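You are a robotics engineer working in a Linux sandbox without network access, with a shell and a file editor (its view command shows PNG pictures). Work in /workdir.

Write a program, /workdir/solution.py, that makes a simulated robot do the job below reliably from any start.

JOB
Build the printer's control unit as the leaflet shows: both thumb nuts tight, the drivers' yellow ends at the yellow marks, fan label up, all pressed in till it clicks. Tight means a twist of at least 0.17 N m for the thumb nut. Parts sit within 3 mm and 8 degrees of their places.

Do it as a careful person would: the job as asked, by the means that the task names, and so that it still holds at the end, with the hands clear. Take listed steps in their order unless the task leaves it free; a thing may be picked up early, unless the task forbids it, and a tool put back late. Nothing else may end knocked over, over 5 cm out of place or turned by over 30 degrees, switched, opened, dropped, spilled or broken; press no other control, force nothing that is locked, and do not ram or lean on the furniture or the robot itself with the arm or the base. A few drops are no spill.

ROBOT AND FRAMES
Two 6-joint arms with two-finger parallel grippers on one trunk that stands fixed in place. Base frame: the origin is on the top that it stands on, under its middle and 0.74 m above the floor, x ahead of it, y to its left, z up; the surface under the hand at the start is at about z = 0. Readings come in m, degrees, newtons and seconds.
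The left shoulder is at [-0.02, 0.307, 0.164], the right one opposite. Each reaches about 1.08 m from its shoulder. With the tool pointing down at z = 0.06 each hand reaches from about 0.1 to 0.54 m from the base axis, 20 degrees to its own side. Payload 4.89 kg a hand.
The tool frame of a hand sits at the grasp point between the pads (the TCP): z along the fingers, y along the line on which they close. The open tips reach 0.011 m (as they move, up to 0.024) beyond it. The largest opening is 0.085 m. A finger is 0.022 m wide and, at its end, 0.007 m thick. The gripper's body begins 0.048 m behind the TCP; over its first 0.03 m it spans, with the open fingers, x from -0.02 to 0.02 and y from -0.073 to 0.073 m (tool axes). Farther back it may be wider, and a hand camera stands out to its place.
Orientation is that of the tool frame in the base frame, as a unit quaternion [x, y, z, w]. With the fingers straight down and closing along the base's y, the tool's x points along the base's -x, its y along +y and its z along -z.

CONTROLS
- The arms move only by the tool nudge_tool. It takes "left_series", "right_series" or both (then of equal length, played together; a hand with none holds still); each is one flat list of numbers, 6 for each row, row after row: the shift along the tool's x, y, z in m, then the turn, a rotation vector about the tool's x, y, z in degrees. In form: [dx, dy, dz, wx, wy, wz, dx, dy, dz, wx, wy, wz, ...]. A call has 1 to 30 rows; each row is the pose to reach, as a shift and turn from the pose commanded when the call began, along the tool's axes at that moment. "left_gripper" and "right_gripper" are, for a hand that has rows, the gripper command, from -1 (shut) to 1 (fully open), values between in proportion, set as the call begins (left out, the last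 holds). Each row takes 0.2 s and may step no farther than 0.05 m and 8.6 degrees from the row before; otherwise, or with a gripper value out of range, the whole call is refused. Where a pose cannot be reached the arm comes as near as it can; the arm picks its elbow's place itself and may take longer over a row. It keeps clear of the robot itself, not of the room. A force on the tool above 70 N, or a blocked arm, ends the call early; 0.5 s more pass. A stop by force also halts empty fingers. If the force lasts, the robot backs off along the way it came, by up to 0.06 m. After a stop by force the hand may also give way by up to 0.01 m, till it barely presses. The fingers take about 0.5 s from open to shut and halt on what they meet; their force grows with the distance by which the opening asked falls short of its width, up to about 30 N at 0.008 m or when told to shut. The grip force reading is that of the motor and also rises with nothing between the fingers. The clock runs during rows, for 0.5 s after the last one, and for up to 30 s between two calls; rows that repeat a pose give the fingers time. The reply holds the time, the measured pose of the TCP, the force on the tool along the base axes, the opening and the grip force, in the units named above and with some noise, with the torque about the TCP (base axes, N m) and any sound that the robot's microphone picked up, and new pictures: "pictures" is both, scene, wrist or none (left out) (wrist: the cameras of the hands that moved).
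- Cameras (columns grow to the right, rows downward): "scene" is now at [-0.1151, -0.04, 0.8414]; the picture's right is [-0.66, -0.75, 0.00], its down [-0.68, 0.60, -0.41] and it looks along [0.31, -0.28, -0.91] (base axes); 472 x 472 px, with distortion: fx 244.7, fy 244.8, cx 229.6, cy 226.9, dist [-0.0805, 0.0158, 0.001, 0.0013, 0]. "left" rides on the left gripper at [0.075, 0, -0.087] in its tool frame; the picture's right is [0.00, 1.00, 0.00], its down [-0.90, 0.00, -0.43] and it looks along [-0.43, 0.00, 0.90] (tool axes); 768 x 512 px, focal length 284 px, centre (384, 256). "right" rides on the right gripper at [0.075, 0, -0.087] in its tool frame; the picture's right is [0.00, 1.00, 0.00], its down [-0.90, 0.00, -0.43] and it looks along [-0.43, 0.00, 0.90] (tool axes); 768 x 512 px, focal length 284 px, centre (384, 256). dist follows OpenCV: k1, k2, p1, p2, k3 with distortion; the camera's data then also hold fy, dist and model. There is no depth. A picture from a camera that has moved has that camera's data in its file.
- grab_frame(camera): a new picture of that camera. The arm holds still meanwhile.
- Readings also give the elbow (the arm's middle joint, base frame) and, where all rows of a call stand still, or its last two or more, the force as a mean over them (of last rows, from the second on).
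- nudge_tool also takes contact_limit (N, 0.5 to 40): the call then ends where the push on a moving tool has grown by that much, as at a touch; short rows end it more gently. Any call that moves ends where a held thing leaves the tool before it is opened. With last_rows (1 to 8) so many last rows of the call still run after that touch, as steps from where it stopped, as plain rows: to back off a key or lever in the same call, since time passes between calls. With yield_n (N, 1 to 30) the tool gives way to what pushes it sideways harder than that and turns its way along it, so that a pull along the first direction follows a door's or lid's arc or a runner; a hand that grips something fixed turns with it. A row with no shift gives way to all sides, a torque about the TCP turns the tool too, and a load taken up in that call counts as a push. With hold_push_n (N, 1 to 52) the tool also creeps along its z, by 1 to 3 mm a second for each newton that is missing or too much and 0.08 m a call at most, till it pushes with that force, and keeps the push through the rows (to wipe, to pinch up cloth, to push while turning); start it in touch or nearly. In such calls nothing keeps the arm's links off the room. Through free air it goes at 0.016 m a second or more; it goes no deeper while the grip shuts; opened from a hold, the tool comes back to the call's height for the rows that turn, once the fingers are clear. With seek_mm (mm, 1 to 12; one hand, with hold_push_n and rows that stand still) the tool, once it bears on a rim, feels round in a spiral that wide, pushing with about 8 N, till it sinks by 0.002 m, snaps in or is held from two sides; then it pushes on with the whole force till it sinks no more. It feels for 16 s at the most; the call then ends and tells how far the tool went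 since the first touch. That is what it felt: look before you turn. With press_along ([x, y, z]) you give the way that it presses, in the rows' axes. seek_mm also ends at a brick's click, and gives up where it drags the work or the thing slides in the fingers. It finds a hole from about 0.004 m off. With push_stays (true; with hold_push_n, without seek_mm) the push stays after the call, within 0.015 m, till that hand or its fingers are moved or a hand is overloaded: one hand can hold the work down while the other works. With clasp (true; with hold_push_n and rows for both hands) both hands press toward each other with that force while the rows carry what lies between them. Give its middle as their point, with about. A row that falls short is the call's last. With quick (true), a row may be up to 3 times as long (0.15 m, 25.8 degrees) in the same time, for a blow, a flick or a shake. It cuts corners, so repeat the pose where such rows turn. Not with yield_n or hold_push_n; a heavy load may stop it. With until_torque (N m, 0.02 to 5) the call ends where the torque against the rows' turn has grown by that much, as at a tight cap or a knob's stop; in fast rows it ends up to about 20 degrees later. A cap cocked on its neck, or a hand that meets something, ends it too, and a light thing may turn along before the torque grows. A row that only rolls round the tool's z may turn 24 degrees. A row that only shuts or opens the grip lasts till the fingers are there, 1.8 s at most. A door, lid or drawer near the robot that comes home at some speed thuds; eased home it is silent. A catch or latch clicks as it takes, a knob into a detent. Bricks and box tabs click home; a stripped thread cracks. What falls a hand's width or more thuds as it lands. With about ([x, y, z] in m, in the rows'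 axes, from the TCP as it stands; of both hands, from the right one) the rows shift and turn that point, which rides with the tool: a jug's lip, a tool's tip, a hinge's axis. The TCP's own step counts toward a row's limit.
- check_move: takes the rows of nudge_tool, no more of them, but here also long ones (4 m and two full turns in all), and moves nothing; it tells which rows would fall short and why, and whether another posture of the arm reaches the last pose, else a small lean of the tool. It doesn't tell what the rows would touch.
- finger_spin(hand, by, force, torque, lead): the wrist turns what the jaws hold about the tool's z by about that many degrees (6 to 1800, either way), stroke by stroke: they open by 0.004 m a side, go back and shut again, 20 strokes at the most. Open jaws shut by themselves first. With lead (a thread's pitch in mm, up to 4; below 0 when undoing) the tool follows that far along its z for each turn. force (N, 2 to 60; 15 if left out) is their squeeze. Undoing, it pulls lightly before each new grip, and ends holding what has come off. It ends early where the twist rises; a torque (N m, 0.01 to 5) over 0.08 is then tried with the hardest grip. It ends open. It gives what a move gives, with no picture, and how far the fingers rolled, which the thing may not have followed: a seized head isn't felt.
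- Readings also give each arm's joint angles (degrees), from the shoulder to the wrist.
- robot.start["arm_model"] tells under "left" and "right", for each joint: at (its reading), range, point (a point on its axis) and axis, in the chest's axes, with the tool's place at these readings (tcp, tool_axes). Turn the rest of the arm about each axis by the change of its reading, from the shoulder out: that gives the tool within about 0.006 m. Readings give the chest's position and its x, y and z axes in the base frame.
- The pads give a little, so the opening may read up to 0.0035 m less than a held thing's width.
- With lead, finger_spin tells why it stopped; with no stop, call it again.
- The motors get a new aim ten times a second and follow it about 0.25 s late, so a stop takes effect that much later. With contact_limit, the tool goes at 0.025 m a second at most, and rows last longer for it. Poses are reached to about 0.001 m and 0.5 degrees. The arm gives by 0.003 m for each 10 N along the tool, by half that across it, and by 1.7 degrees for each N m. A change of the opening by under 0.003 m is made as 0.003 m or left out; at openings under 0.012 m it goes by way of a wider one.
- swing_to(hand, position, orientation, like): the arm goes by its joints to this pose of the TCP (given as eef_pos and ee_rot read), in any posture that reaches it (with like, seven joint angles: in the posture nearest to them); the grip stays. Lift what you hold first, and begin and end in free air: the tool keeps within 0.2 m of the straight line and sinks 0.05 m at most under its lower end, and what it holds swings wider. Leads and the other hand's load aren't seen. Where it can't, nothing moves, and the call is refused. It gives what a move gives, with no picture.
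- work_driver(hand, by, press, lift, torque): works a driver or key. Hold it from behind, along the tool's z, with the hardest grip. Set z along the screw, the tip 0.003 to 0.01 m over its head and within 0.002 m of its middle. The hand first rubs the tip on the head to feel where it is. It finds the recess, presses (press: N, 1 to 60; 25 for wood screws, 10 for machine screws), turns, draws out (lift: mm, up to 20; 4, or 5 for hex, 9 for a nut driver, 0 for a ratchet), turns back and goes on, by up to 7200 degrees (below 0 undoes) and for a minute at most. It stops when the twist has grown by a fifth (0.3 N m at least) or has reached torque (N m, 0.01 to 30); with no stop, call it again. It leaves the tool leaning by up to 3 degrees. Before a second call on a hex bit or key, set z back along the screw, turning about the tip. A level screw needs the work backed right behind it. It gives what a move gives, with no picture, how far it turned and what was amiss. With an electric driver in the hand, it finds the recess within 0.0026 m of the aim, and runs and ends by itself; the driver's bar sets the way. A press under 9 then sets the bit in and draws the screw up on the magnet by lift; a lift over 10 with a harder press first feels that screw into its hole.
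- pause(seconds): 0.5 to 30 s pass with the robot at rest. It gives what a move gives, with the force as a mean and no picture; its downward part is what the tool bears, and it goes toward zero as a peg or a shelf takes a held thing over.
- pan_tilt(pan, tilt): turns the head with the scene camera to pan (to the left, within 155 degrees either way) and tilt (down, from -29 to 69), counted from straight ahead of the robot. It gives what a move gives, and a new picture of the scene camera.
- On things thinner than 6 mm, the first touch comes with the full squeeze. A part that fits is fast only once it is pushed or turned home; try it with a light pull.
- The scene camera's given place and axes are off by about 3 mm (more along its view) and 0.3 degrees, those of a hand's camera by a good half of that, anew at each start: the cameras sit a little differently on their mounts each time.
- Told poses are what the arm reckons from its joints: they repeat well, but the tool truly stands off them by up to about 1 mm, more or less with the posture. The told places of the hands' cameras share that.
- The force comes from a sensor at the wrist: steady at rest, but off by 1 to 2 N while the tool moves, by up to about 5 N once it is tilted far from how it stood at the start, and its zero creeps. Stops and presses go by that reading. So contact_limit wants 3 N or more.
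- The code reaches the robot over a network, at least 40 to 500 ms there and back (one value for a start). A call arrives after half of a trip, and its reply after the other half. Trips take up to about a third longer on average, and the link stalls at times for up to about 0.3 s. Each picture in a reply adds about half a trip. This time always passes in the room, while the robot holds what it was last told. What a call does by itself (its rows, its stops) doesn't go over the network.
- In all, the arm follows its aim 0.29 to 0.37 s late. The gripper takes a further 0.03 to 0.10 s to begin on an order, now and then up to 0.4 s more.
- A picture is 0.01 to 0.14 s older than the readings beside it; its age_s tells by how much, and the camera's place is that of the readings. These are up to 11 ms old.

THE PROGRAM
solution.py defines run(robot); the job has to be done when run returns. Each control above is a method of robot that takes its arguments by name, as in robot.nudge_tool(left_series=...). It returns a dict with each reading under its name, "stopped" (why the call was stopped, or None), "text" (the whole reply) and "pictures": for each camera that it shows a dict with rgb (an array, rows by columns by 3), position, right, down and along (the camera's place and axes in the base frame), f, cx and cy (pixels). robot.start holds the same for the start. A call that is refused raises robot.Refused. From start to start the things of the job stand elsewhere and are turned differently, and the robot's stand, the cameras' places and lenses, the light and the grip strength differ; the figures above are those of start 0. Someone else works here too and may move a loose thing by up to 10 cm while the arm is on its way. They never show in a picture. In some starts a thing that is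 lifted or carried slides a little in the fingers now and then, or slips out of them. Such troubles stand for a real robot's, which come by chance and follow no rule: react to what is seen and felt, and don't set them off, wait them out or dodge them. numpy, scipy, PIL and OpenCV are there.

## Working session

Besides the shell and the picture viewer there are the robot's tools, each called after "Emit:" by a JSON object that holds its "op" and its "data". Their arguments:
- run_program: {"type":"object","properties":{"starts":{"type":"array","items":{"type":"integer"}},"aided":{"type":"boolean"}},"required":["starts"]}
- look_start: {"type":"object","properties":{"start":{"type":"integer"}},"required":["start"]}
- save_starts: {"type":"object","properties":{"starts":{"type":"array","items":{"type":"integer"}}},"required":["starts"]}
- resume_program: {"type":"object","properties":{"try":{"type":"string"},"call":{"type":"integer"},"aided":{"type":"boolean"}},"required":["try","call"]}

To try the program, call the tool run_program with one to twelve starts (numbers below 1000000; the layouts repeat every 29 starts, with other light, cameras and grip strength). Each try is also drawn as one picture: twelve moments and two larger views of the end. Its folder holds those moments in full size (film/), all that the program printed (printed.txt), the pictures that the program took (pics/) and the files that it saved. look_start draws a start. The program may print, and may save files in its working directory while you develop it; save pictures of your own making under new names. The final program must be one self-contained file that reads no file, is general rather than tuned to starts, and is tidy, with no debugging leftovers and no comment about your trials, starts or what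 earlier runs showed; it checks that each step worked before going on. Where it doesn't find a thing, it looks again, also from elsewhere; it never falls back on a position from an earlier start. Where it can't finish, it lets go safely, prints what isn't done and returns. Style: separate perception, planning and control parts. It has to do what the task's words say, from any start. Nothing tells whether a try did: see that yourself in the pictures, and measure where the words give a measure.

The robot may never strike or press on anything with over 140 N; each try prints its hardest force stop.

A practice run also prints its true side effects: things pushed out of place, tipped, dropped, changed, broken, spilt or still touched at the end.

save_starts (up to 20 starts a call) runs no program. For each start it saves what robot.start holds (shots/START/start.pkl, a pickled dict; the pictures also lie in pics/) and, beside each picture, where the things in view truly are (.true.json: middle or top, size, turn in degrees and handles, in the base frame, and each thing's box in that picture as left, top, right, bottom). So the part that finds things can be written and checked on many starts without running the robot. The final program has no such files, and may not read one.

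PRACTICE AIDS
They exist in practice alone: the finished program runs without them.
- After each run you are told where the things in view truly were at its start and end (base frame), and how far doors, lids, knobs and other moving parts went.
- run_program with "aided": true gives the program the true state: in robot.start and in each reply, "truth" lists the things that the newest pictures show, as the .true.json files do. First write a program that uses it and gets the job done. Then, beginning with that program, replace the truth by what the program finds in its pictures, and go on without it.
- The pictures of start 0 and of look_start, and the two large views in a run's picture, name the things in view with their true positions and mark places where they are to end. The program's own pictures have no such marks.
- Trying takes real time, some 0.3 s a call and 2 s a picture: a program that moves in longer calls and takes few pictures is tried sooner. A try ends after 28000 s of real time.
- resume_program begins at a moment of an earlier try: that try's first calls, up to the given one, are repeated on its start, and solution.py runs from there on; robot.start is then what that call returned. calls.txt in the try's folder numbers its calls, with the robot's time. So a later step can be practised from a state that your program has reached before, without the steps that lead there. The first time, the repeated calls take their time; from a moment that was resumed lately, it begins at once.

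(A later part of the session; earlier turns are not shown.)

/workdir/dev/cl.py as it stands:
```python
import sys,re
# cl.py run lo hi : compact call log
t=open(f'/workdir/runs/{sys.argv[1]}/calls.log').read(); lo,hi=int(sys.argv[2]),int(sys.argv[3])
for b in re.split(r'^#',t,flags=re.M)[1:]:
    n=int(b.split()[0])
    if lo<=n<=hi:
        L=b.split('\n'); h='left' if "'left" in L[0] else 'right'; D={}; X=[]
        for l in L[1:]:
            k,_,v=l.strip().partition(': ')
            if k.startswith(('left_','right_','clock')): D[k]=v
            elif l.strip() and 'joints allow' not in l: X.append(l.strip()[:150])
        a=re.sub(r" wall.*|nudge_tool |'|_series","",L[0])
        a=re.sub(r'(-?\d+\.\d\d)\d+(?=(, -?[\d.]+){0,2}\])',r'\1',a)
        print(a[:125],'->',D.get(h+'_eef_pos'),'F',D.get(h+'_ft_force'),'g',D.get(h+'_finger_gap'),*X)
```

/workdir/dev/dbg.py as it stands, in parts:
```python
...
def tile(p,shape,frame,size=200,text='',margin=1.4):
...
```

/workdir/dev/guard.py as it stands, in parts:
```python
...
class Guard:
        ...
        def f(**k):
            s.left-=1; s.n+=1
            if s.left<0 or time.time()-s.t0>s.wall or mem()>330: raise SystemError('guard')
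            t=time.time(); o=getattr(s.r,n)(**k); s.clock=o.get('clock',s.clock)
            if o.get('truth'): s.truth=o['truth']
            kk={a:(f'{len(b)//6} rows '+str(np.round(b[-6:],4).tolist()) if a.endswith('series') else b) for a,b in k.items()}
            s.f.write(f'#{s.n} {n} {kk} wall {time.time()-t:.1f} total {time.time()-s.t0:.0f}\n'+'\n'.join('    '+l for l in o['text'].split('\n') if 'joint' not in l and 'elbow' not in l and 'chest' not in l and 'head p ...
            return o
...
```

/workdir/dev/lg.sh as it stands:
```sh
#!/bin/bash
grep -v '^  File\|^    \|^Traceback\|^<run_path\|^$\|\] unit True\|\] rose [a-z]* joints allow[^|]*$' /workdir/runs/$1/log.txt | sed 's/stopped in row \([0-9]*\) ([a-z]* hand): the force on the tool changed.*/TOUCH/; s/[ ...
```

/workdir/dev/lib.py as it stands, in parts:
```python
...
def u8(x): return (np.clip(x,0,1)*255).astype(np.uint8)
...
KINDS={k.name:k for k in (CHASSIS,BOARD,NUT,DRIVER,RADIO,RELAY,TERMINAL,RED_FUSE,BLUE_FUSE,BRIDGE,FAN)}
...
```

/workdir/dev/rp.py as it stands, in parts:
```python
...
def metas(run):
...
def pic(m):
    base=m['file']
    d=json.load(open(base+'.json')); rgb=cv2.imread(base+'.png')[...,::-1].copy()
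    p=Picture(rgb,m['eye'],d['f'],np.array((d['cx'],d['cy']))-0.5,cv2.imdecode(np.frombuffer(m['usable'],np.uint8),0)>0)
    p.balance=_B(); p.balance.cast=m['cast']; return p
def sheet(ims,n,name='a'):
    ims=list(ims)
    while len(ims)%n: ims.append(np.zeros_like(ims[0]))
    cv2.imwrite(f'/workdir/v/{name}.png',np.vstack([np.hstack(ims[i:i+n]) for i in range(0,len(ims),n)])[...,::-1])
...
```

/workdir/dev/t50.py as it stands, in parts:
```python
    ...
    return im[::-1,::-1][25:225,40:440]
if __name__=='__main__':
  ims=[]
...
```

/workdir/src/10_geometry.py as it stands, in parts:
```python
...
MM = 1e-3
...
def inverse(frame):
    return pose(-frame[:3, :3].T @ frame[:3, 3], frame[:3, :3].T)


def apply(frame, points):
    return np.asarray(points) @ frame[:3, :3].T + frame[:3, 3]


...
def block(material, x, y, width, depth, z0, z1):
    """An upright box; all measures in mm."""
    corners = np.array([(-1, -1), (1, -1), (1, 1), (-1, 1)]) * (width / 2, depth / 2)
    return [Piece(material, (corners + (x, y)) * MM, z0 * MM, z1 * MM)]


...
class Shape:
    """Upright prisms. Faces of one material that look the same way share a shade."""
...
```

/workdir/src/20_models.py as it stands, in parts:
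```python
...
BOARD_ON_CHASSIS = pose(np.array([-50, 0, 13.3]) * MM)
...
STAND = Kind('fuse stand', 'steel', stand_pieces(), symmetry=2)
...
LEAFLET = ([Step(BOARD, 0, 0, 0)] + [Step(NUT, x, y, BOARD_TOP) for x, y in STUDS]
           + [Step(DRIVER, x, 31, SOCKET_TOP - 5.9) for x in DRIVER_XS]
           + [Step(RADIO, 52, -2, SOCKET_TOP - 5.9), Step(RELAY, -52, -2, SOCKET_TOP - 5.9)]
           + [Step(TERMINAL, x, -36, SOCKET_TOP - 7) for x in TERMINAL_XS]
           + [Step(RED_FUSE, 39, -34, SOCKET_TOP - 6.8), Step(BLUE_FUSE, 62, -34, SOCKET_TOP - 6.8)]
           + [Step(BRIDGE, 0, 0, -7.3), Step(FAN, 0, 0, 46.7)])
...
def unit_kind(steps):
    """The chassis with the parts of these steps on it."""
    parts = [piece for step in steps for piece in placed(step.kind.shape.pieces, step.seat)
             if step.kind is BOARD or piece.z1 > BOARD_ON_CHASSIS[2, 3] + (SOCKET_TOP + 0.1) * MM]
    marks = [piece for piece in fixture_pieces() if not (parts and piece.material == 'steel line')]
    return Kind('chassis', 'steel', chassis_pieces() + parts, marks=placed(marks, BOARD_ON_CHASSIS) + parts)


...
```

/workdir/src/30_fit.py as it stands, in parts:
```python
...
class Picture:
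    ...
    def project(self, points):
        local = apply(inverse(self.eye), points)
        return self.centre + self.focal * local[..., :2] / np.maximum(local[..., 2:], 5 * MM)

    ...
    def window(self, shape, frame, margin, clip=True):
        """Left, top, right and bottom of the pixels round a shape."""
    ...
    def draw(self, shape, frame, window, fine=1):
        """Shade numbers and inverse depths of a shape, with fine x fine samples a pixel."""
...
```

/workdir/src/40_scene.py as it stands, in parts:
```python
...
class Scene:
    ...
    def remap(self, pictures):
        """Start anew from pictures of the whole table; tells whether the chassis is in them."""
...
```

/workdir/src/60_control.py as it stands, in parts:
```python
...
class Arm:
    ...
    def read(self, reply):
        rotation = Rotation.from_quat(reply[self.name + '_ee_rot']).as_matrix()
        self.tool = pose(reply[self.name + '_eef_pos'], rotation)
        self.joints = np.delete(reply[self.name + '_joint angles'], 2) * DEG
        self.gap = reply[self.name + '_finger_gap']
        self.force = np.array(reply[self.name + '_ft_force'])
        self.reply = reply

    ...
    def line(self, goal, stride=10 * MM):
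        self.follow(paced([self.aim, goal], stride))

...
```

```bash
cd /workdir; cat > dev/t100.py <<'E'
# zoom of refit pictures round the seat: RUN:n ...
exec(open('/workdir/dev/rp.py').read())
ims=[]
for a in sys.argv[2:]:
    r,n=a.split(':'); ms=metas(r); M=[m for m in ms if m['tag']=='refit' and m['n']==int(n)][0]
    p=pic(M); p.rgb=u8((p.rgb/255.)**0.75); f=M['frame']@M['offset']; s=float(sys.argv[1])
    box=Shape(block('x',0,0,s,s,0,1)); ims.append(tile(p,box,f,400,a[-7:],1.0,False))
    k=STAND if M['kind']=='fuse stand' else unit_kind([LEAFLET[i] for i in M['steps']])
    l,t,rr,b=p.window(box,f,2,clip=False); h=int(max(rr-l,b-t)/2)+2; cu,cv=(l+rr)//2,(t+b)//2; w=(cu-h,cv-h,cu+h,cv+h)
    im=ims[-1].copy(); fine=int(np.ceil(400/(2*h)))
    for shape,frame,col in [(k.marks,M['frame'],(255,0,255))]+[(KINDS[m['kind']].shape,m['tool']@(m['expected'] if m['frame'] is None else m['frame']),(0,255,255)) for m in ms if m['tag']=='hand' and m['n']==int(n)]:
        sh,_=p.draw(shape,frame,w,fine); e=cv2.resize(np.float32((sh!=np.roll(sh,1,0))|(sh!=np.roll(sh,1,1))),(400,400),interpolation=cv2.INTER_AREA)[...,None]*0.7
        im=(im*(1-e)+e*np.array(col)).astype(np.uint8)
    ims.append(im)
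sheet(ims,4)
E
dev/lg.sh 019_start150 150 | awk '/===== relay/,/===== terminal/' | grep -E "inhand|refit|feel|feed|walled|press|picked|final" | head -14;  python dev/t100.py 70 019_start150:46 019_start150:79 019_start145:63 019_start145:96
```

```text
[219 555s] picked 0.0195
[220 560s] inhand relay 0.89 [0.4 0.1 0.3] [-0. 0. -0.]
[224 568s] plan relay left final lean 0 0 w 15.7 area 286 [0.2709 0.0083] 0.3s
[230 580s] picked 0.0156
[231 583s] inhand relay -0.02 [-0.7 0.1 0.] [0. 0. 0.]
[231 583s] refit chassis True 0.75 [0.7 0.6 0.] [0. 0. -0.1] z 0.0 0.5s
[232 586s] inhand relay 0.79 [-0.3 0.2 0.] [-0. 0. -0.]
[232 586s] refit chassis True 0.68 [-0. 0.1 0.] [0. 0. 0.1] z -0.0 0.5s
[263 651s] feel relay False rim 6.0 probes 29 moved [0.4 -0.7 1.7] F [0.2 0.4 0.5]
[263 651s] feed relay False short 0.0 calls 30 [-0.1 -0.4 7.7] [-0.2 -0.2 -0.1] tool [0.1 -0.4 -0.]
[264 651s] inhand relay 0.82 [-0.4 0.3 -0.] [-0. 0. -0.]
[264 651s] refit chassis True 0.36 [-0.3 -0.7 -0.] [0. 0. -0.2] z 0.0 0.6s
[295 716s] feel relay False rim 6.2 probes 29 moved [0.8 -0.2 1.8] F [0.2 0.9 -0.5]
[295 716s] feed relay False short 0.0 calls 30 [-0.7 -0.1 8.] [0.2 0.3 0.1] tool [0.8 -0. -0.]
```

View /workdir/v/a.png

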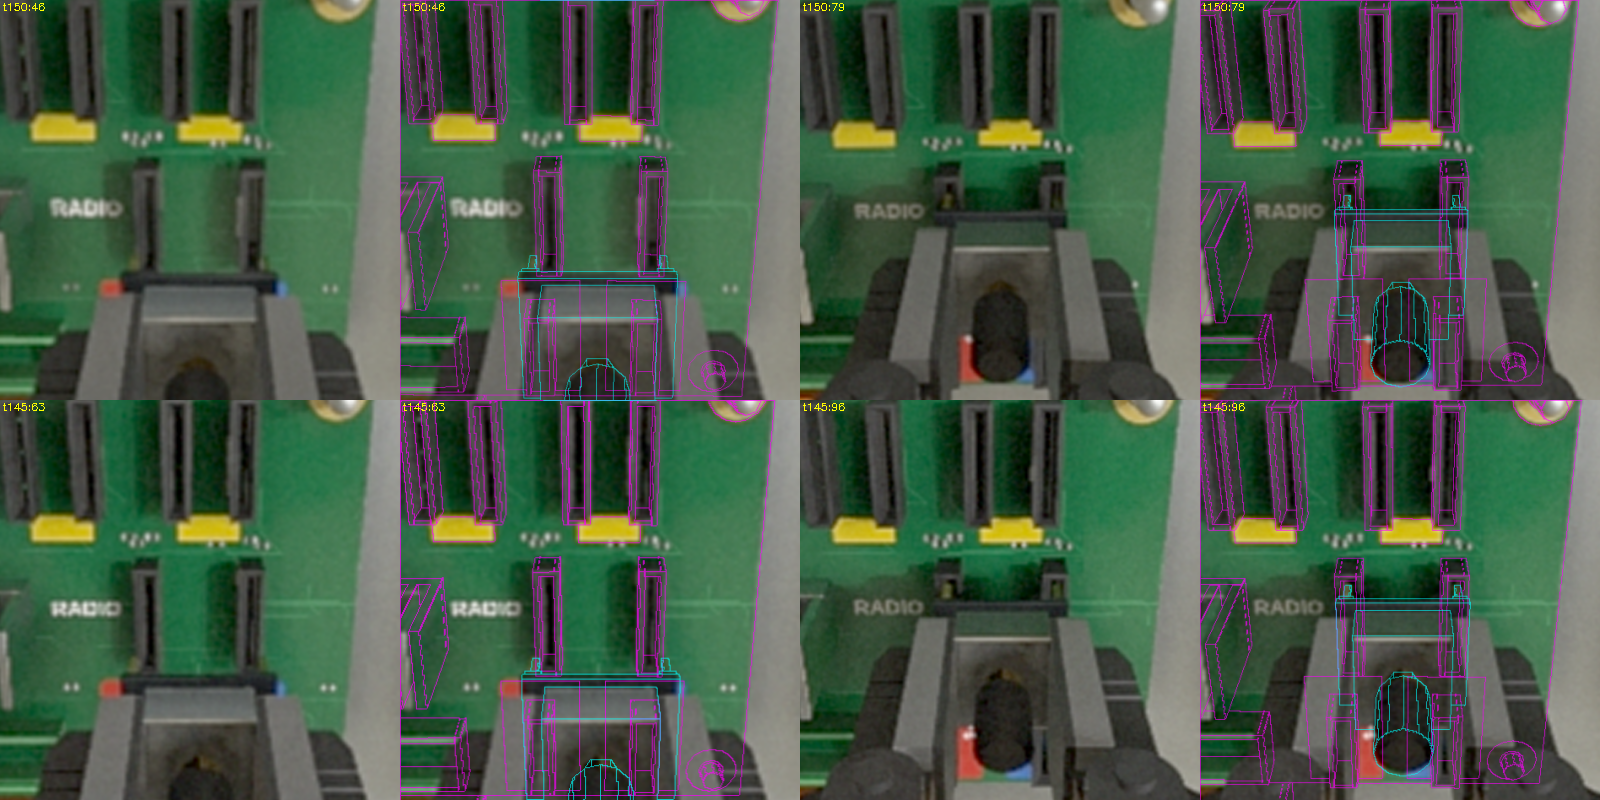

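```bash
cd /workdir; grep -il "relay" runs/0*/log.txt runs/0*/printed.txt 2>/dev/null | grep -v "01[5-9]" | head -20; grep -n -i "relay\|radio" dev/x5.py | cut -c1-220 | head -20
```

```text
runs/011_start0/log.txt
runs/011_start1/log.txt
runs/011_start2/log.txt
runs/011_start3/log.txt
runs/004_start1/printed.txt
runs/005_start1/printed.txt
1:TRUTH={(0.31, -0.488): [('controller chassis', [0.31, -0.488, 0.02], [0.304, 0.146, 0.04], -90.0, 0), ('control board', [0.102, -0.225, 0.014], [0.17, 0.1, 0.028], -144.0, 0), ('stepper driver', [0.164, -0.6, 0.007], [
```

```bash
cd /workdir; cat > dev/t101.py <<'E'
# rectified view of the board at socket-top height from refit pictures
exec(open('/workdir/dev/rp.py').read())
def rect(p,F,x0,x1,y0,y1,z,s=14):
    X,Y=np.meshgrid(np.arange(x0,x1,1/s),np.arange(y1,y0,-1/s)); P=apply(F,np.stack([X,Y,np.full(X.shape,z)],-1).reshape(-1,3)*MM)
    uv=p.project(P).reshape(*X.shape,2).astype(np.float32); im=cv2.remap(u8((p.rgb/255.)**0.55),uv[...,0],uv[...,1],cv2.INTER_CUBIC)
    for x in range(int(np.ceil(x0/5))*5,int(x1),5): cv2.line(im,(int((x-x0)*s),0),(int((x-x0)*s),8),(255,255,0)); cv2.putText(im,str(x),(int((x-x0)*s)-8,20),0,0.35,(255,255,0))
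    for y in range(int(np.ceil(y0/5))*5,int(y1),5): cv2.line(im,(0,int((y1-y)*s)),(im.shape[1],int((y1-y)*s)),(120,120,0)); cv2.putText(im,str(y),(2,int((y1-y)*s)-2),0,0.35,(255,255,0))
    return im
if __name__=='__main__':
  ims=[]
  for a in sys.argv[1:]:
    r,n=a.split(':'); M=[m for m in metas(r) if m['tag']=='refit' and m['n']==int(n)][0]; p=pic(M); F=M['frame']@BOARD_ON_CHASSIS
    print((inverse(F)@p.eye)[:3,3]); ims+= [rect(p,F,34,70,-18,16,10.2,10),rect(p,F,-70,-34,-18,16,10.2,10)]
  sheet(ims,4)
E
for s in 145 150 146 152; do dev/lg.sh 019_start$s 100 | grep -E "refit chassis|=====" | tr '\n' ' ' | sed 's/ [0-9]*s\] refit chassis True//g; s/\[[-0-9. ]*\] \[[-0-9. ]*\] z [-0-9.]* [0-9.]*s//g; s/wall [0-9]* cpu [0-9]* mem [0-9]*//g' | cut -c1-700; echo; done
```

```text
[0 0s] ===== board  [12 0.73  [29 0.73  [37 0.95  [38 0.73  [44 166s] ===== radio  [63 0.57  [64 0.52  [96 0.54  [147 0.64  [155 0.57  [156 0.56  [188 0.53  [228 580s] ===== relay  [249 0.71  [250 0.59  [284 0.5  [337 0.68  [351 0.73  [352 0.59  [384 0.44  [423 1016s] ===== terminal block  [454 0.57  [455 0.47  [468 1121s] ===== red fuse  [513 0.66  [532 1293s] ===== blue fuse  [552 0.69  [623 1516s] ===== fan bridge  [630 0.72  [631 0.66  [658 0.59  [658 1615s] ===== fan  [665 0.74  [666 0.76  [694 0.74  

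[0 0s] ===== board  [12 0.69  [20 0.96  [21 0.85  [27 99s] ===== radio  [46 0.59  [47 0.58  [79 0.56  [130 0.69  [140 0.59  [141 0.57  [173 0.56  [213 539s] ===== relay  [231 0.75  [232 0.68  [264 0.36  [314 0.68  [323 0.55  [324 0.53  [356 0.39  [396 956s] ===== terminal block  [418 0.68  [419 0.66  [432 1047s] ===== red fuse  [462 0.69  [482 1201s] ===== blue fuse  [511 0.69  [534 1353s] ===== fan bridge  [556 0.73  [557 0.74  [583 0.62  [583 1504s] ===== fan  [591 0.67  [592 0.67  [619 0.74  

[0 0s] ===== board  [12 0.69  [19 0.83  [20 0.89  [26 97s] ===== radio  [56 0.49  [57 0.44  [89 0.54  [139 0.65  [148 0.47  [149 0.45  [175 447s] ===== relay  [205 0.6  [206 0.47  [238 0.47  [290 0.66  [298 0.58  [299 0.46  [331 0.51  [370 892s] ===== terminal block  [390 0.65  [391 0.63  [404 971s] ===== red fuse  [445 0.67  [461 1139s] ===== blue fuse  [501 0.67  [553 1372s] ===== fan bridge  [573 0.7  [574 0.61  [601 0.58  [601 1520s] ===== fan  [609 0.6  [610 0.57  [643 0.67  

[0 0s] ===== board  [12 0.71  [20 0.69  [21 0.84  [47 134s] ===== radio  [66 0.51  [67 0.45  [99 0.43  [150 0.68  [160 0.51  [161 0.45  [193 0.41  [233 541s] ===== relay  [262 0.57  [263 0.42  [295 0.39  [345 0.69  [354 0.53  [355 0.42  [387 0.48  [426 947s] ===== terminal block  [456 0.62  [457 0.65  [470 1041s] ===== red fuse  [498 0.69  [521 1179s] ===== blue fuse  [562 0.69  [618 1406s] ===== fan bridge  [635 0.67  [636 0.61  [662 0.64  [662 1528s] ===== fan  [671 0.62  [672 0.62  [699 0.75  
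```

```bash
cd /workdir; python dev/t101.py 019_start145:38 019_start150:21 019_start146:20 019_start150:556 019_start145:630 019_start150:130; grep -i -A14 "relay" runs/011_start0/log.txt | cut -c1-170 | head -40
```

```text
[ 0.035 -0.004  0.166]
[ 0.005 -0.002  0.176]
[-0.031 -0.002  0.168]
[0.001 0.076 0.19 ]
[0.    0.075 0.19 ]
[-0.01  -0.006  0.2  ]
[261 1198s] ===== relay
[262 1209s] search relay L0.96 A0.68 B0.99 [0.4263 0.0074 0.0078] [0. 1. 0.] 138
[262 1209s] plan relay left False short 0.0 lean 41 49 w 19.6 area 177 3.4s
[264 1221s] search relay L0.87 A0.65 B0.99 [0.4298 0.011  0.012 ] [0. 0. 1.] 138
[264 1221s] plan relay right True short 0.0 lean 0 0 w 19.6 area 250 0.2s
[266 1232s] search relay L0.94 A0.57 B0.99 [0.4258 0.0088 0.0078] [0. 1. 0.] 137
[266 1232s] plan relay left False short 0.0 lean 41 49 w 19.6 area 177 2.2s
[268 1243s] search relay L0.89 A0.61 B0.99 [0.4297 0.0112 0.012 ] [0. 0. 1.] 138
[268 1243s] plan relay right True short 0.0 lean 0 0 w 19.6 area 250 0.1s
[270 1253s] search relay L0.94 A0.55 B0.99 [0.4258 0.0087 0.0078] [0. 1. 0.] 138
[270 1253s] plan relay left False short 0.0 lean 41 49 w 19.6 area 177 1.5s
[272 1264s] search relay L0.83 A0.66 B0.98 [0.4297 0.011  0.012 ] [0. 0. 1.] 138
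[272 1264s] plan relay right True short 0.0 lean 0 0 w 19.6 area 250 0.2s
[274 1273s] search relay L0.94 A0.55 B0.99 [0.426  0.0088 0.0078] [0. 1. 0.] 138
[274 1273s] TROUBLE too many
Traceback (most recent call last):
  File "solution.py", line 1825, in run
    hold,tr,twin=fetch(cell,step); arm=hold.arm
                 ~~~~~^^^^^^^^^^^
  File "solution.py", line 1813, in fetch
    raise Trouble('too many')
<run_path>.Trouble: too many

[276 1278s] ===== terminal block
[278 1285s] search termin L0.91 A0.73 B0.99 [ 0.392  -0.6789  0.0063] [0. 1. 0.] 54
[278 1285s] plan terminal block right False short 0.0 lean 0 0 w 18.6 area 145 0.5s
[279 1290s] search termin L0.92 A0.65 B1.00 [ 0.3945 -0.6797  0.0063] [0. 1. 0.] 53
[283 1299s] gap 0.0191 force [-0.5 -1.  -1.3]
```

View /workdir/v/a.png

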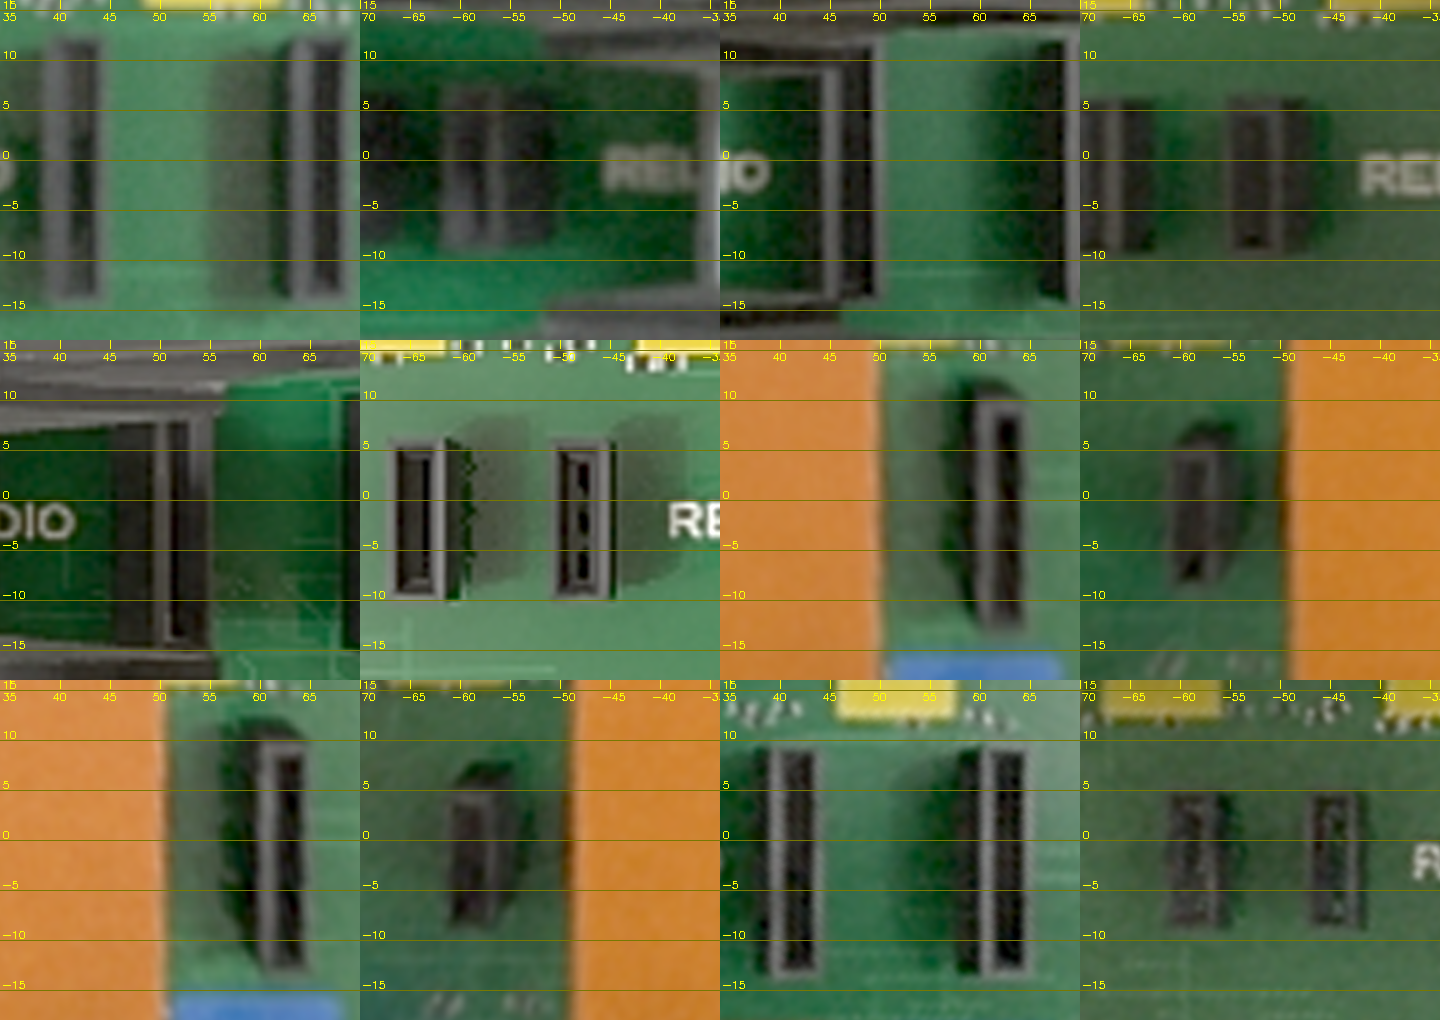

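```bash
cd /workdir; for s in 1 2 3; do awk '/===== radio/,/===== terminal/' runs/011_start$s/log.txt | grep -v "search\|^  \|Traceback\|^$" | cut -c1-200 | sed 's/stopped in row \([0-9]*\) ([a-z]* hand): the force on the tool changed.*/TOUCH/; s/  */ /g' | head -40; echo; done | head -90; python dev/cl.py 019_start150 233 240 | cut -c1-150
```

```text
[181 800s] ===== radio
[182 814s] plan radio left False short 0.0 lean 0 0 w 16.6 area 97 1.2s
[188 834s] gap 0.0168 force [-0.1 -0.6 -0.3]
[189 838s] inhand radio 0.82 [-0.4 0.2 -1. ] [ 0.1 -0.7 -0.1]
[193 847s] plan radio left True short 0.0 lean 65 35 w 16.6 area 44 0.1s
[193 847s] PICKFAIL no way for the left arm 0.0247
[206 916s] unit True 0.7 [0.7 1.1 0.5] [ 0.1 0.1 -0. ] z 0.3 1.1s
[207 931s] plan radio left True short 0.0 lean 65 35 w 16.6 area 44 0.1s
[208 939s] PICKFAIL no way for the left arm 0.0847
[221 1007s] unit True 0.7 [1.2 1.4 0.3] [ 0.1 -0. 0.1] z 0.3 0.7s
[222 1020s] plan radio left True short 0.0 lean 65 35 w 16.6 area 44 0.1s
[223 1029s] PICKFAIL no way for the left arm 0.0852
[236 1098s] unit True 0.7 [1.1 0.5 0.2] [0.1 0. 0. ] z 0.2 0.9s
[237 1111s] plan radio left True short 0.0 lean 65 35 w 16.6 area 44 0.1s
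[238 1119s] PICKFAIL no way for the left arm 0.0852
[251 1182s] unit True 0.69 [ 1.4 1.3 -1.3] [0.2 0.1 0.3] z 0.0 1.1s
[252 1198s] plan radio left True short 0.0 lean 65 35 w 16.6 area 44 0.2s
[253 1207s] PICKFAIL no way for the left arm 0.0847
[266 1275s] unit True 0.71 [0.8 0.9 0.4] [0.1 0.1 0. ] z 0.4 1.5s
[266 1275s] TROUBLE too many
<run_path>.Trouble: too many
[268 1280s] ===== relay
[270 1292s] plan relay left False short 0.0 lean 0 0 w 19.6 area 229 0.8s
[275 1306s] gap 0.0197 force [-0.3 -0.3 0.5]
[276 1309s] inhand relay 0.8 [-0.1 0.5 -0.6] [0. 1.4 0. ]
[280 1317s] plan relay left True short 0.0 lean 62 28 w 19.6 area 156 0.1s
[286 1331s] gap 0.0197 force [-2.4 0.8 -0.5]
[287 1335s] inhand relay 0.67 [ 0.7 -0.3 0.3] [ 0.1 1.5 -0.2]
[287 1335s] unit True 0.46 [-1. -0.2 -0.3] [ 0. -0.1 -0.4] z 0.2 2.5s
[288 1339s] inhand relay 0.65 [-0.2 -0. 0.2] [ 0.1 -1.1 -0.1]
[288 1339s] unit True 0.43 [0.2 0.3 0.1] [-0.2 0.1 0. ] z 0.2 3.7s
[289 1343s] lined [0.5 0.2 8.1] [ 0.1 -0.1 -0. ] F [-1.4 0.1 1.1] 0.0197 left joints allow a turn about the tool's z of: [230.0, -110.0]
[290 1344s] down [ 0.2 -0.1 6. ] [-0. -0.1 -0. ] F [-0.8 0.5 2.4] 0.0197 left joints allow a turn about the tool's z of: [230.0, -110.0] | stopped in row 5 (left hand): the force on the tool chang
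[291 1362s] push10 [-0.3 3.1 4. ] [-1.8 -0.4 1.1] F [9. 1.6 9. ] 0.0197 left joints allow a turn about the tool's z of: [230.0, -110.0] | the left tool went since the first touch: [-0.0042, -0.000
[292 1364s] push18 [-0.2 3.4 0. ] [-1.9 -0.5 1.1] F [ 8.3 4.3 13.6] 0.0197 left joints allow a turn about the tool's z of: [230.0, -110.0] | heard: snap
[293 1366s] push28 [-0.3 3.3 -0.5] [-2.3 -0.4 1.2] F [ 7.5 8.1 27. ] 0.0197 left joints allow a turn about the tool's z of: [230.0, -110.0]
[294 1369s] push36 [-0.2 3. -1.7] [-2.7 -0.5 1. ] F [ 7. 11.5 34.6] 0.0197 left joints allow a turn about the tool's z of: [230.0, -110.0]
[296 1373s] rose left joints allow a turn about the tool's z of: [230.0, -110.0]
[298 1376s] unit True 0.64 [-0.2 1.8 -0.6] [ 0.2 -0.5 -0.5] z 0.0 1.8s
[298 1376s] seated 0.85 [-0.1 0.1 -3.9] [-0. -0. -0.]

[206 783s] ===== radio
[209 807s] plan radio right True short 0.0 lean 44 56 w 16.6 area 39 0.2s
[214 822s] gap 0.0173 force [1.2 0.1 0. ]
[216 828s] inhand radio 0.8 [ 1.7 0.6 -3.3] [ 0.5 4.3 -0.4]
[216 828s] unit False 0.24 [0. 0. 0.] [0. 0. 0.] z 1.2 4.2s
[216 828s] TROUBLE the chassis is not where it was
<run_path>.Trouble: the chassis is not where it was
[218 836s] ===== relay
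[219 846s] plan relay right True short 0.0 lean 62 28 w 19.6 area 156 0.2s
[225 866s] gap 0.0195 force [-1.7 -1.9 -0.8]
[228 876s] inhand relay 0.52 [1.4 0.4 0.9] [-0.1 0. 0.2]
[228 876s] unit True 0.44 [-0.8 -0.3 1. ] [-0.4 0.4 0.1] z 1.8 2.3s
[229 880s] inhand relay 0.27 [0.6 0.1 0.9] [ 0. -1.6 -0. ]
[229 880s] unit False 0.39 [0. 0. 0.] [0. 0. 0.] z 1.8 2.5s
[229 880s] TROUBLE the chassis is not where it was
<run_path>.Trouble: the chassis is not where it was
[231 887s] ===== terminal block

[380 1703s] ===== radio
[381 1715s] plan radio left True short 0.0 lean 51 49 w 16.6 area 43 0.3s
[387 1736s] gap 0.0167 force [0.4 0.7 0.9]
[388 1740s] inhand radio 0.89 [-0.8 0.2 1.1] [-0. 0.6 0.1]
[388 1740s] unit True 0.6 [0.1 0.7 0.1] [0.5 0.2 0.1] z 1.1 2.4s
[389 1744s] inhand radio 0.84 [ 0.4 0. -0.2] [ 0.1 1.5 -0.2]
[389 1744s] unit True 0.67 [-0.2 -0. -0. ] [-0.2 -0. -0. ] z 1.0 1.4s
[390 1747s] lined [-0.1 0.3 8.1] [0.3 0.1 0.3] F [0.6 1.1 0.1] 0.0167 left joints allow a turn about the tool's z of: [230.0, -110.0]
[391 1749s] down [-0.1 0.3 4.8] [0.1 0. 0.3] F [1.1 1. 1.8] 0.0167 left joints allow a turn about the tool's z of: [230.0, -110.0] | TOUCH
[392 1758s] push10 [-0.8 0.1 2.2] [-0.8 -0.8 0.7] F [0.7 1.6 0.3] 0.0167 left joints allow a turn about the tool's z of: [230.0, -110.0] | the left tool went since the first touch: [-0.0005, -0.001
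[393 1761s] push18 [-0.7 0.2 -0.8] [-1.5 -0.5 0.8] F [ 0.9 4.6 17.5] 0.0167 left joints allow a turn about the tool's z of: [230.0, -110.0] | heard: snap
[394 1763s] push28 [-0.6 -0.2 -2.4] [-2.1 -0.3 0.7] F [ 1.3 6.1 27.4] 0.0167 left joints allow a turn about the tool's z of: [230.0, -110.0]
[395 1766s] push36 [-0.5 -0.3 -2.7] [-2.5 -0.3 1. ] F [ 0.8 6.9 36.2] 0.0167 left joints allow a turn about the tool's z of: [230.0, -110.0]
[397 1769s] rose left joints allow a turn about the tool's z of: [230.0, -110.0]
[399 1774s] unit True 0.63 [-0.8 -1.2 -1.7] [-0.4 0.2 0.1] z -0.8 1.0s
[399 1774s] seated 0.59 [-0.1 -0.1 3. ] [0. 0. 0.]
[399 1774s] [('controller chassis', [0.327, -0.132, 0.02], 0, [0.0, 0.04]), ('radio module', [0.325, -0.134, 0.035], 3, [0.016, 0.055])] [ 0.325 -0.1327 0.0168]
[399 1774s] ===== relay
[400 1783s] plan relay right False short 0.0 lean 0 0 w 19.6 area 229 0.9s
[407 1805s] gap 0.0195 force [-0.7 1.1 0.5]
[408 1807s] inhand relay 0.86 [-1.1 0.3 1.4] [-0. 1.4 0.1]
[412 1816s] plan relay left True short 0.0 lean 62 28 w 19.6 area 156 0.1s
[420 1839s] gap 0.0195 force [-0.1 0.5 -0.8]
[422 1845s] inhand relay 0.52 [1.1 0. 0.9] [ 0.2 1. -0.2]
[422 1845s] unit False 0.25 [0. 0. 0.] [0. 0. 0.] z -0.8 1.8s
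[422 1845s] TROUBLE the chassis is not where it was
<run_path>.Trouble: the chassis is not where it was
[424 1851s] ===== terminal block

233 {left: 3 rows [-0.0008, 0.0002, 0.0055, 0.12, 0.11, -0.12], contact_limit: 8} -> [0.2716, 0.0074, 0.0611] F [0.1, 0.6, -0.4] g 0.0156
234 {left: 11 rows [-0.0001, 0.0, 0.0121, 0.0, 0.0, 0.0], contact_limit: 4} -> [0.2718, 0.0072, 0.0573] F [0.6, 0.9, 1.1] g 0.0156 stopped in row 7 (l
235 {left: 6 rows [-0.0007, 0.0, 0.0022, 0.0, 0.0, 0.0]} -> [0.2711, 0.0073, 0.0568] F [-0.4, 2.4, 5.0] g 0.0156
236 {left: 6 rows [0.0014, 0.0, 0.0, 0.0, 0.0, 0.0]} -> [0.2715, 0.0081, 0.0568] F [-0.1, 2.0, 4.8] g 0.0156
237 {left: 6 rows [-0.0007, -0.0007, -0.0, 0.0, 0.0, 0.0]} -> [0.2708, 0.0075, 0.0567] F [-0.2, 2.2, 5.0] g 0.0156
238 {left: 6 rows [0.0, 0.0014, 0.0, 0.0, 0.0, 0.0]} -> [0.272, 0.0072, 0.0572] F [-0.8, 2.2, 5.3] g 0.0156
239 {left: 6 rows [-0.0007, -0.0014, -0.0, 0.0, 0.0, 0.0]} -> [0.2709, 0.0066, 0.0569] F [0.4, 2.6, 4.6] g 0.0156
240 {left: 6 rows [0.0, 0.0014, 0.0, 0.0, 0.0, 0.0]} -> [0.2719, 0.0067, 0.0571] F [-0.8, 2.3, 5.4] g 0.0156
```

```bash
cd /workdir; cat > dev/t102.py <<'E'
import sys,re,numpy as np,json
from scipy.spatial.transform import Rotation as R
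def calls(run):
    t=open(f'/workdir/runs/{run}/calls.log').read(); out={}
    for b in re.split(r'^#',t,flags=re.M)[1:]:
        L=b.split('\n'); h='left' if "'left" in L[0] else 'right'; D={'head':L[0],'text':b}
        for l in L[1:]:
            k,_,v=l.strip().partition(': ')
            if k.startswith(h+'_'):
                try: D[k[len(h)+1:]]=np.array(json.loads(v))
                except: pass
        out[int(b.split()[0])]=D
    return out
if __name__=='__main__':
  for a in sys.argv[1:]:
    r,n=a.split(':'); C=calls(r); n=int(n); c0=C[n-29]; A=R.from_quat(c0['ee_rot']).as_matrix(); print(a)
    P=[((C[i]['eef_pos']-c0['eef_pos'])@A*1e3,(C[i]['ft_force']-c0['ft_force']*0)@A,C[i]['torque']@A) for i in range(n-28,n)]
    print(' | '.join(f'{p[0]:.1f},{p[1]:.1f}: z{p[2]:.1f} F{-f[2]:.0f} T{t[0]*1e3:.0f},{t[1]*1e3:.0f}' for p,f,t in sorted(P,key=lambda q:(round(q[0][1]/0.6),q[0][0]))))
E
python dev/t102.py 019_start150:78 019_start145:95 019_start150:263 019_start145:283; grep -A12 "^#235 " runs/019_start150/calls.log
```

```text
019_start150:78
-0.1,-1.0: z-0.5 F7 T-81,-79 | 1.2,-1.0: z-0.1 F4 T-190,-28 | -2.0,-0.4: z-0.9 F7 T8,-170 | -0.7,-0.6: z-0.0 F6 T-220,12 | -0.6,-0.8: z-0.2 F4 T-161,-58 | -0.2,-0.5: z0.1 F5 T-9,50 | 0.4,-0.8: z-0.1 F5 T-101,-109 | 0.6,-0.6: z0.4 F5 T49,-60 | 0.8,-0.5: z0.0 F4 T-79,51 | 2.2,-0.6: z-0.1 F5 T-151,-88 | 2.8,-0.3: z0.1 F4 T-50,-9 | 2.9,-0.8: z0.2 F5 T-90,-29 | -2.2,0.1: z-1.0 F8 T-2,-170 | -1.2,0.2: z-1.0 F8 T29,-90 | -0.3,0.1: z0.3 F4 T-30,-20 | -0.2,0.2: z-0.0 F4 T-21,-60 | 0.9,0.3: z0.1 F5 T-51,-59 | 1.1,0.3: z0.0 F5 T-110,-39 | 1.7,0.3: z0.3 F5 T-90,21 | -2.4,0.8: z-0.8 F7 T-32,-200 | 0.0,0.8: z-0.2 F5 T-61,-139 | 0.5,0.7: z0.2 F5 T30,-30 | 1.0,0.9: z0.1 F5 T-120,-39 | 2.3,0.4: z0.0 F5 T-160,-38 | 2.8,0.7: z0.1 F4 T-51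,-79 | -0.6,0.9: z-0.1 F6 T-91,-59 | -1.0,1.6: z-0.5 F7 T-101,-119 | -0.7,1.7: z-0.7 F6 T-162,-208
019_start145:95
-2.0,-1.3: z0.5 F5 T40,-10 | -1.7,-1.2: z0.5 F4 T30,-50 | -1.4,-1.1: z0.6 F5 T-1,-90 | -0.3,-1.4: z0.4 F4 T-10,-40 | 0.7,-1.2: z0.5 F5 T-10,0 | -2.7,-0.7: z-0.3 F9 T-31,-170 | -0.4,-0.9: z0.6 F5 T10,-60 | 0.1,-0.4: z0.5 F5 T-20,-70 | 0.4,-0.5: z0.4 F4 T-80,20 | 0.6,-0.8: z0.8 F6 T-20,-70 | 1.4,-0.6: z0.4 F7 T10,-20 | -2.9,0.2: z-0.6 F8 T-21,-150 | -2.1,0.2: z0.5 F5 T50,-60 | -1.6,0.2: z0.6 F5 T-20,-60 | -1.2,0.1: z0.4 F5 T40,-50 | -1.1,-0.3: z0.4 F4 T-100,-39 | -0.8,-0.1: z0.5 F5 T30,-0 | 0.7,-0.2: z0.6 F6 T-20,-20 | 0.7,-0.1: z0.4 F5 T20,-30 | 1.2,0.2: z0.2 F6 T-50,-10 | 1.5,0.3: z0.2 F6 T-50,-60 | -2.5,0.7: z-0.2 F9 T-11,-110 | -2.0,0.4: z0.5 F6 T199,-101 | -1.4,0.4: z0.5 F7 T140,-41 | -0.4,0.4: z0.5 F7 T210,-41 | -0.2,0.3: z0.4 F5 T30,-50 | 0.1,0.4: z0.2 F7 T99,-111 | 0.4,0.5: z0.5 F7 T140,-81
019_start150:263
-0.5,-1.8: z0.5 F4 T110,-100 | -0.4,-1.6: z0.4 F5 T10,-110 | 0.2,-1.9: z0.5 F5 T-0,-80 | 0.8,-1.9: z0.5 F5 T130,-70 | -0.6,-1.5: z0.4 F5 T10,-30 | 0.3,-1.0: z0.6 F5 T30,-50 | 0.7,-1.0: z0.5 F4 T40,-120 | 1.2,-0.9: z0.5 F5 T79,-230 | -0.8,-0.9: z0.4 F5 T50,50 | -0.7,-0.8: z0.3 F4 T60,-50 | -0.6,-0.9: z0.4 F5 T170,-91 | 0.1,-0.7: z0.5 F5 T60,-120 | 1.3,-0.6: z0.0 F3 T39,-190 | -1.0,0.0: z0.2 F6 T100,-20 | -0.9,0.1: z0.2 F5 T-10,10 | -0.5,0.1: z0.2 F5 T60,-80 | 0.0,0.2: z0.1 F5 T60,-70 | 0.6,0.1: z0.1 F6 T100,-81 | 0.9,-0.3: z0.5 F5 T60,-150 | 1.1,-0.2: z0.4 F4 T29,-200 | 1.2,-0.0: z0.0 F5 T60,-70 | 1.4,-0.2: z0.2 F5 T-50,-140 | -1.0,0.4: z-0.4 F7 T-10,-30 | -0.7,0.4: z-0.1 F7 T50,-90 | 1.2,0.4: z-0.1 F5 T159,-231 | -1.2,1.3: z-0.4 F8 T30,-20 | 0.0,1.1: z-0.2 F6 T170,-131 | 0.8,1.1: z-0.3 F8 T30,-30
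019_start145:283
-0.1,-1.6: z0.4 F4 T110,-60 | 0.1,-1.5: z0.1 F5 T110,150 | 0.5,-1.7: z0.7 F3 T49,-180 | 0.6,-1.6: z0.8 F4 T40,10 | -0.3,-1.3: z0.7 F3 T80,30 | 0.1,-1.3: z0.4 F3 T70,-60 | 0.4,-1.0: z0.5 F3 T210,-81 | 0.6,-1.0: z0.3 F3 T100,-70 | 1.1,-1.1: z0.7 F4 T240,-71 | 1.9,-1.1: z-0.4 F4 T70,-110 | -0.4,-0.8: z-0.3 F6 T250,69 | 1.5,-0.3: z0.4 F3 T50,-40 | -0.6,-0.2: z0.5 F3 T90,-0 | -0.4,-0.1: z-0.1 F5 T250,39 | -0.3,0.0: z0.4 F2 T30,-0 | 0.4,-0.1: z0.2 F3 T100,-50 | 1.7,0.2: z0.7 F4 T190,29 | 1.8,-0.0: z0.1 F3 T89,-240 | -1.7,0.4: z0.2 F4 T110,50 | -0.5,0.4: z0.4 F4 T170,-50 | 0.1,0.5: z0.4 F2 T60,10 | 0.7,0.5: z0.6 F3 T130,20 | 1.0,0.5: z0.4 F3 T70,40 | 1.4,0.9: z0.4 F4 T90,-20 | 2.2,0.6: z0.4 F3 T140,-50 | -0.4,1.0: z0.3 F4 T90,-40 | 0.7,1.0: z0.1 F4 T140,50 | -0.3,1.5: z0.2 F4 T40,20
#235 nudge_tool {'left_series': '6 rows [-0.0007, 0.0, 0.0022, 0.0, 0.0, 0.0]'} wall 2.4 total 649
    clock: 592.9
    left_eef_pos: [0.2711, 0.0073, 0.0568]
    left_ee_rot: [0.708, 0.706, -0.001, -0.003]
    left_ft_force: [-0.4, 2.4, 5.0]
    left_torque: [-0.12, 0.06, 0.01]
    left_finger_gap: 0.0156
    left_grasp_force: 24.9
    right_eef_pos: [-0.294, -0.6668, 0.2589]
    right_ee_rot: [0.783, 0.623, -0.001, 0.0]
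    right_ft_force: [0.2, 0.5, 0.0]
    right_torque: [-0.07, 0.02, -0.01]
    right_finger_gap: 0.0853
```

```bash
cd /workdir; sed -n 47,51p runs/019_start150/calls.txt | cut -c1-150; python dev/cl.py 019_start150 47 50 | cut -c1-140; cp solution.py dev/keep_solution.py; cat > solution.py <<'E'
import numpy as np
def run(robot):
    h='left'; s=robot.start
    p0=np.array(s[h+'_eef_pos']); print(p0,s[h+'_ft_force'])
    for i in range(16):
        r=robot.nudge_tool(**{h+'_series':[0,0,0.0008,0,0,0]*2})
        print(i,np.round((np.array(r[h+'_eef_pos'])-p0)*1e3,1),r[h+'_ft_force'],r[h+'_torque'],'SNAP' if 'heard' in r['text'] else '')
        if r[h+'_ft_force'][2]>35: break
    robot.grab_frame(camera=h)
E
```

```text
47 153.4 s nudge_tool
48 157.5 s nudge_tool
49 159.6 s nudge_tool
50 161.7 s nudge_tool
51 163.9 s nudge_tool
47 {left: 6 rows [-0.0008, 0.0002, 0.0223, -0.00, 0.05, 0.31], contact_limit: 8, pictures: wrist} -> [0.2692, -0.0957, 0.0687] F [0.3, 0.8, 
48 {left: 3 rows [-0.0, -0.0001, 0.0056, -0.00, 0.05, 0.02], contact_limit: 8} -> [0.2693, -0.096, 0.0627] F [0.3, 1.0, 0.0] g 0.0172
49 {left: 10 rows [-0.0, 0.0, 0.0118, 0.0, 0.0, 0.0], contact_limit: 4} -> [0.2694, -0.0959, 0.0587] F [0.0, 1.4, 0.9] g 0.0169 stopped in r
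50 {left: 6 rows [-0.0007, 0.0, 0.0022, 0.0, 0.0, 0.0]} -> [0.2691, -0.096, 0.0584] F [0.0, 1.8, 4.4] g 0.0169
```

Emit:
{"op": "resume_program", "data": {"try": "019_start150", "call": 49}}

```text
start 150: the program ran to its end; ended at 181 s after 17 calls; force stops 0; side effects: cu radio is still touched; picture: runs/020_start150/film.png
truly, at the start (base frame, m): controller chassis middle [0.273, -0.094, 0.02], turned -90.0 degrees; control board middle [0.131, 0.222, 0.014], turned -104.0 degrees; stepper driver middle [0.129, -0.262, 0.007], turned 3.0 degrees; stepper driver middle [0.16, -0.204, 0.007], turned 148.0 degrees; stepper driver middle [0.281, -0.306, 0.007], turned 136.0 degrees; terminal block middle [0.176, -0.296, 0.007], turned 18.0 degrees; terminal block middle [0.12, -0.14, 0.007], turned 32.0 degrees; terminal block middle [0.404, -0.253, 0.007], turned -175.0 degrees; blade fuse middle [0.159, -0.078, 0.003], turned -131.0 degrees; blade fuse middle [0.33, 0.247, 0.003], turned -95.0 degrees; relay middle [0.143, 0.043, 0.008], turned 72.0 degrees; radio module middle [0.445, 0.242, 0.009], turned 131.0 degrees; thumb nut middle [0.39, -0.064, 0.009], turned -42.0 degrees; thumb nut middle [0.432, 0.033, 0.009], turned -109.0 degrees; fan bridge middle [0.4, -0.366, 0.026], turned -50.0 degrees; board fan middle [0.428, -0.148, 0.008], turned -69.0 degrees
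truly, at the end (base frame, m): controller chassis middle [0.273, -0.094, 0.02], turned -90.0 degrees; control board middle [0.273, -0.044, 0.028], turned -90.0 degrees; stepper driver middle [0.129, -0.262, 0.007], turned 3.0 degrees; stepper driver middle [0.16, -0.204, 0.007], turned 148.0 degrees; stepper driver middle [0.188, -0.39, 0.007], turned 94.0 degrees; stepper driver middle [0.281, -0.306, 0.007], turned 136.0 degrees; stepper driver middle [0.228, -0.347, 0.007], turned -170.0 degrees; terminal block middle [0.176, -0.296, 0.007], turned 18.0 degrees; terminal block middle [0.12, -0.14, 0.007], turned 32.0 degrees; terminal block middle [0.404, -0.253, 0.007], turned -175.0 degrees; blade fuse middle [0.159, -0.078, 0.003], turned -131.0 degrees; blade fuse middle [0.33, 0.247, 0.003], turned -95.0 degrees; relay middle [0.143, 0.043, 0.008], turned 72.0 degrees; radio module middle [0.271, -0.096, 0.036], turned -91.0 degrees; thumb nut middle [0.39, -0.064, 0.009], turned -42.0 degrees; fan bridge middle [0.4, -0.366, 0.026], turned -50.0 degrees
[ 0.2696 -0.0959  0.059 ] [0.0, 1.4, 0.9]
0 [0.  0.  0.2] [-0.2, 1.4, 2.6] [-0.12, 0.0, 0.01] 
1 [ 0.1 -0.1 -0.2] [-0.3, 2.0, 4.1] [-0.14, 0.02, 0.02] 
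2 [ 0.1 -0.1 -0.3] [-0.4, 2.2, 4.6] [-0.14, 0.03, 0.01] 
3 [ 0.2 -0.2 -0.9] [-0.5, 2.7, 6.6] [-0.1, 0.05, 0.02] 
4 [ 0.2 -0.2 -1. ] [-0.7, 2.8, 7.2] [-0.1, 0.05, 0.02] 
5 [ 0.3 -0.1 -1.9] [-0.8, 3.0, 7.3] [-0.08, 0.05, 0.02] 
6 [ 0.4 -0.1 -2.3] [-1.4, 3.2, 8.6] [-0.04, 0.03, 0.02] 
7 [ 0.4 -0.2 -2.2] [-1.4, 3.3, 9.3] [-0.03, 0.05, 0.02] 
8 [ 0.5 -0.2 -2.7] [-1.6, 3.7, 10.9] [-0.01, 0.07, 0.03] 
9 [ 0.4 -0.2 -2.8] [0.2, 4.1, 11.6] [-0.03, -0.03, 0.03] 
10 [ 0.7 -0.4 -6. ] [-0.4, 3.0, 7.4] [-0.04, 0.07, 0.03] SNAP
11 [ 0.6 -0.4 -6.1] [1.1, 3.0, 9.0] [0.0, 0.03, 0.06] 
12 [ 0.6 -0.4 -6.2] [1.2, 2.8, 9.0] [0.03, 0.04, 0.05] 
13 [ 0.5 -0.4 -6.3] [1.0, 3.5, 11.5] [0.04, 0.05, 0.06] 
14 [ 0.5 -0.5 -6.4] [0.4, 4.2, 14.3] [0.04, 0.05, 0.06] 
15 [ 0.5 -0.5 -6.4] [0.5, 4.3, 14.1] [0.03, 0.05, 0.06]
```

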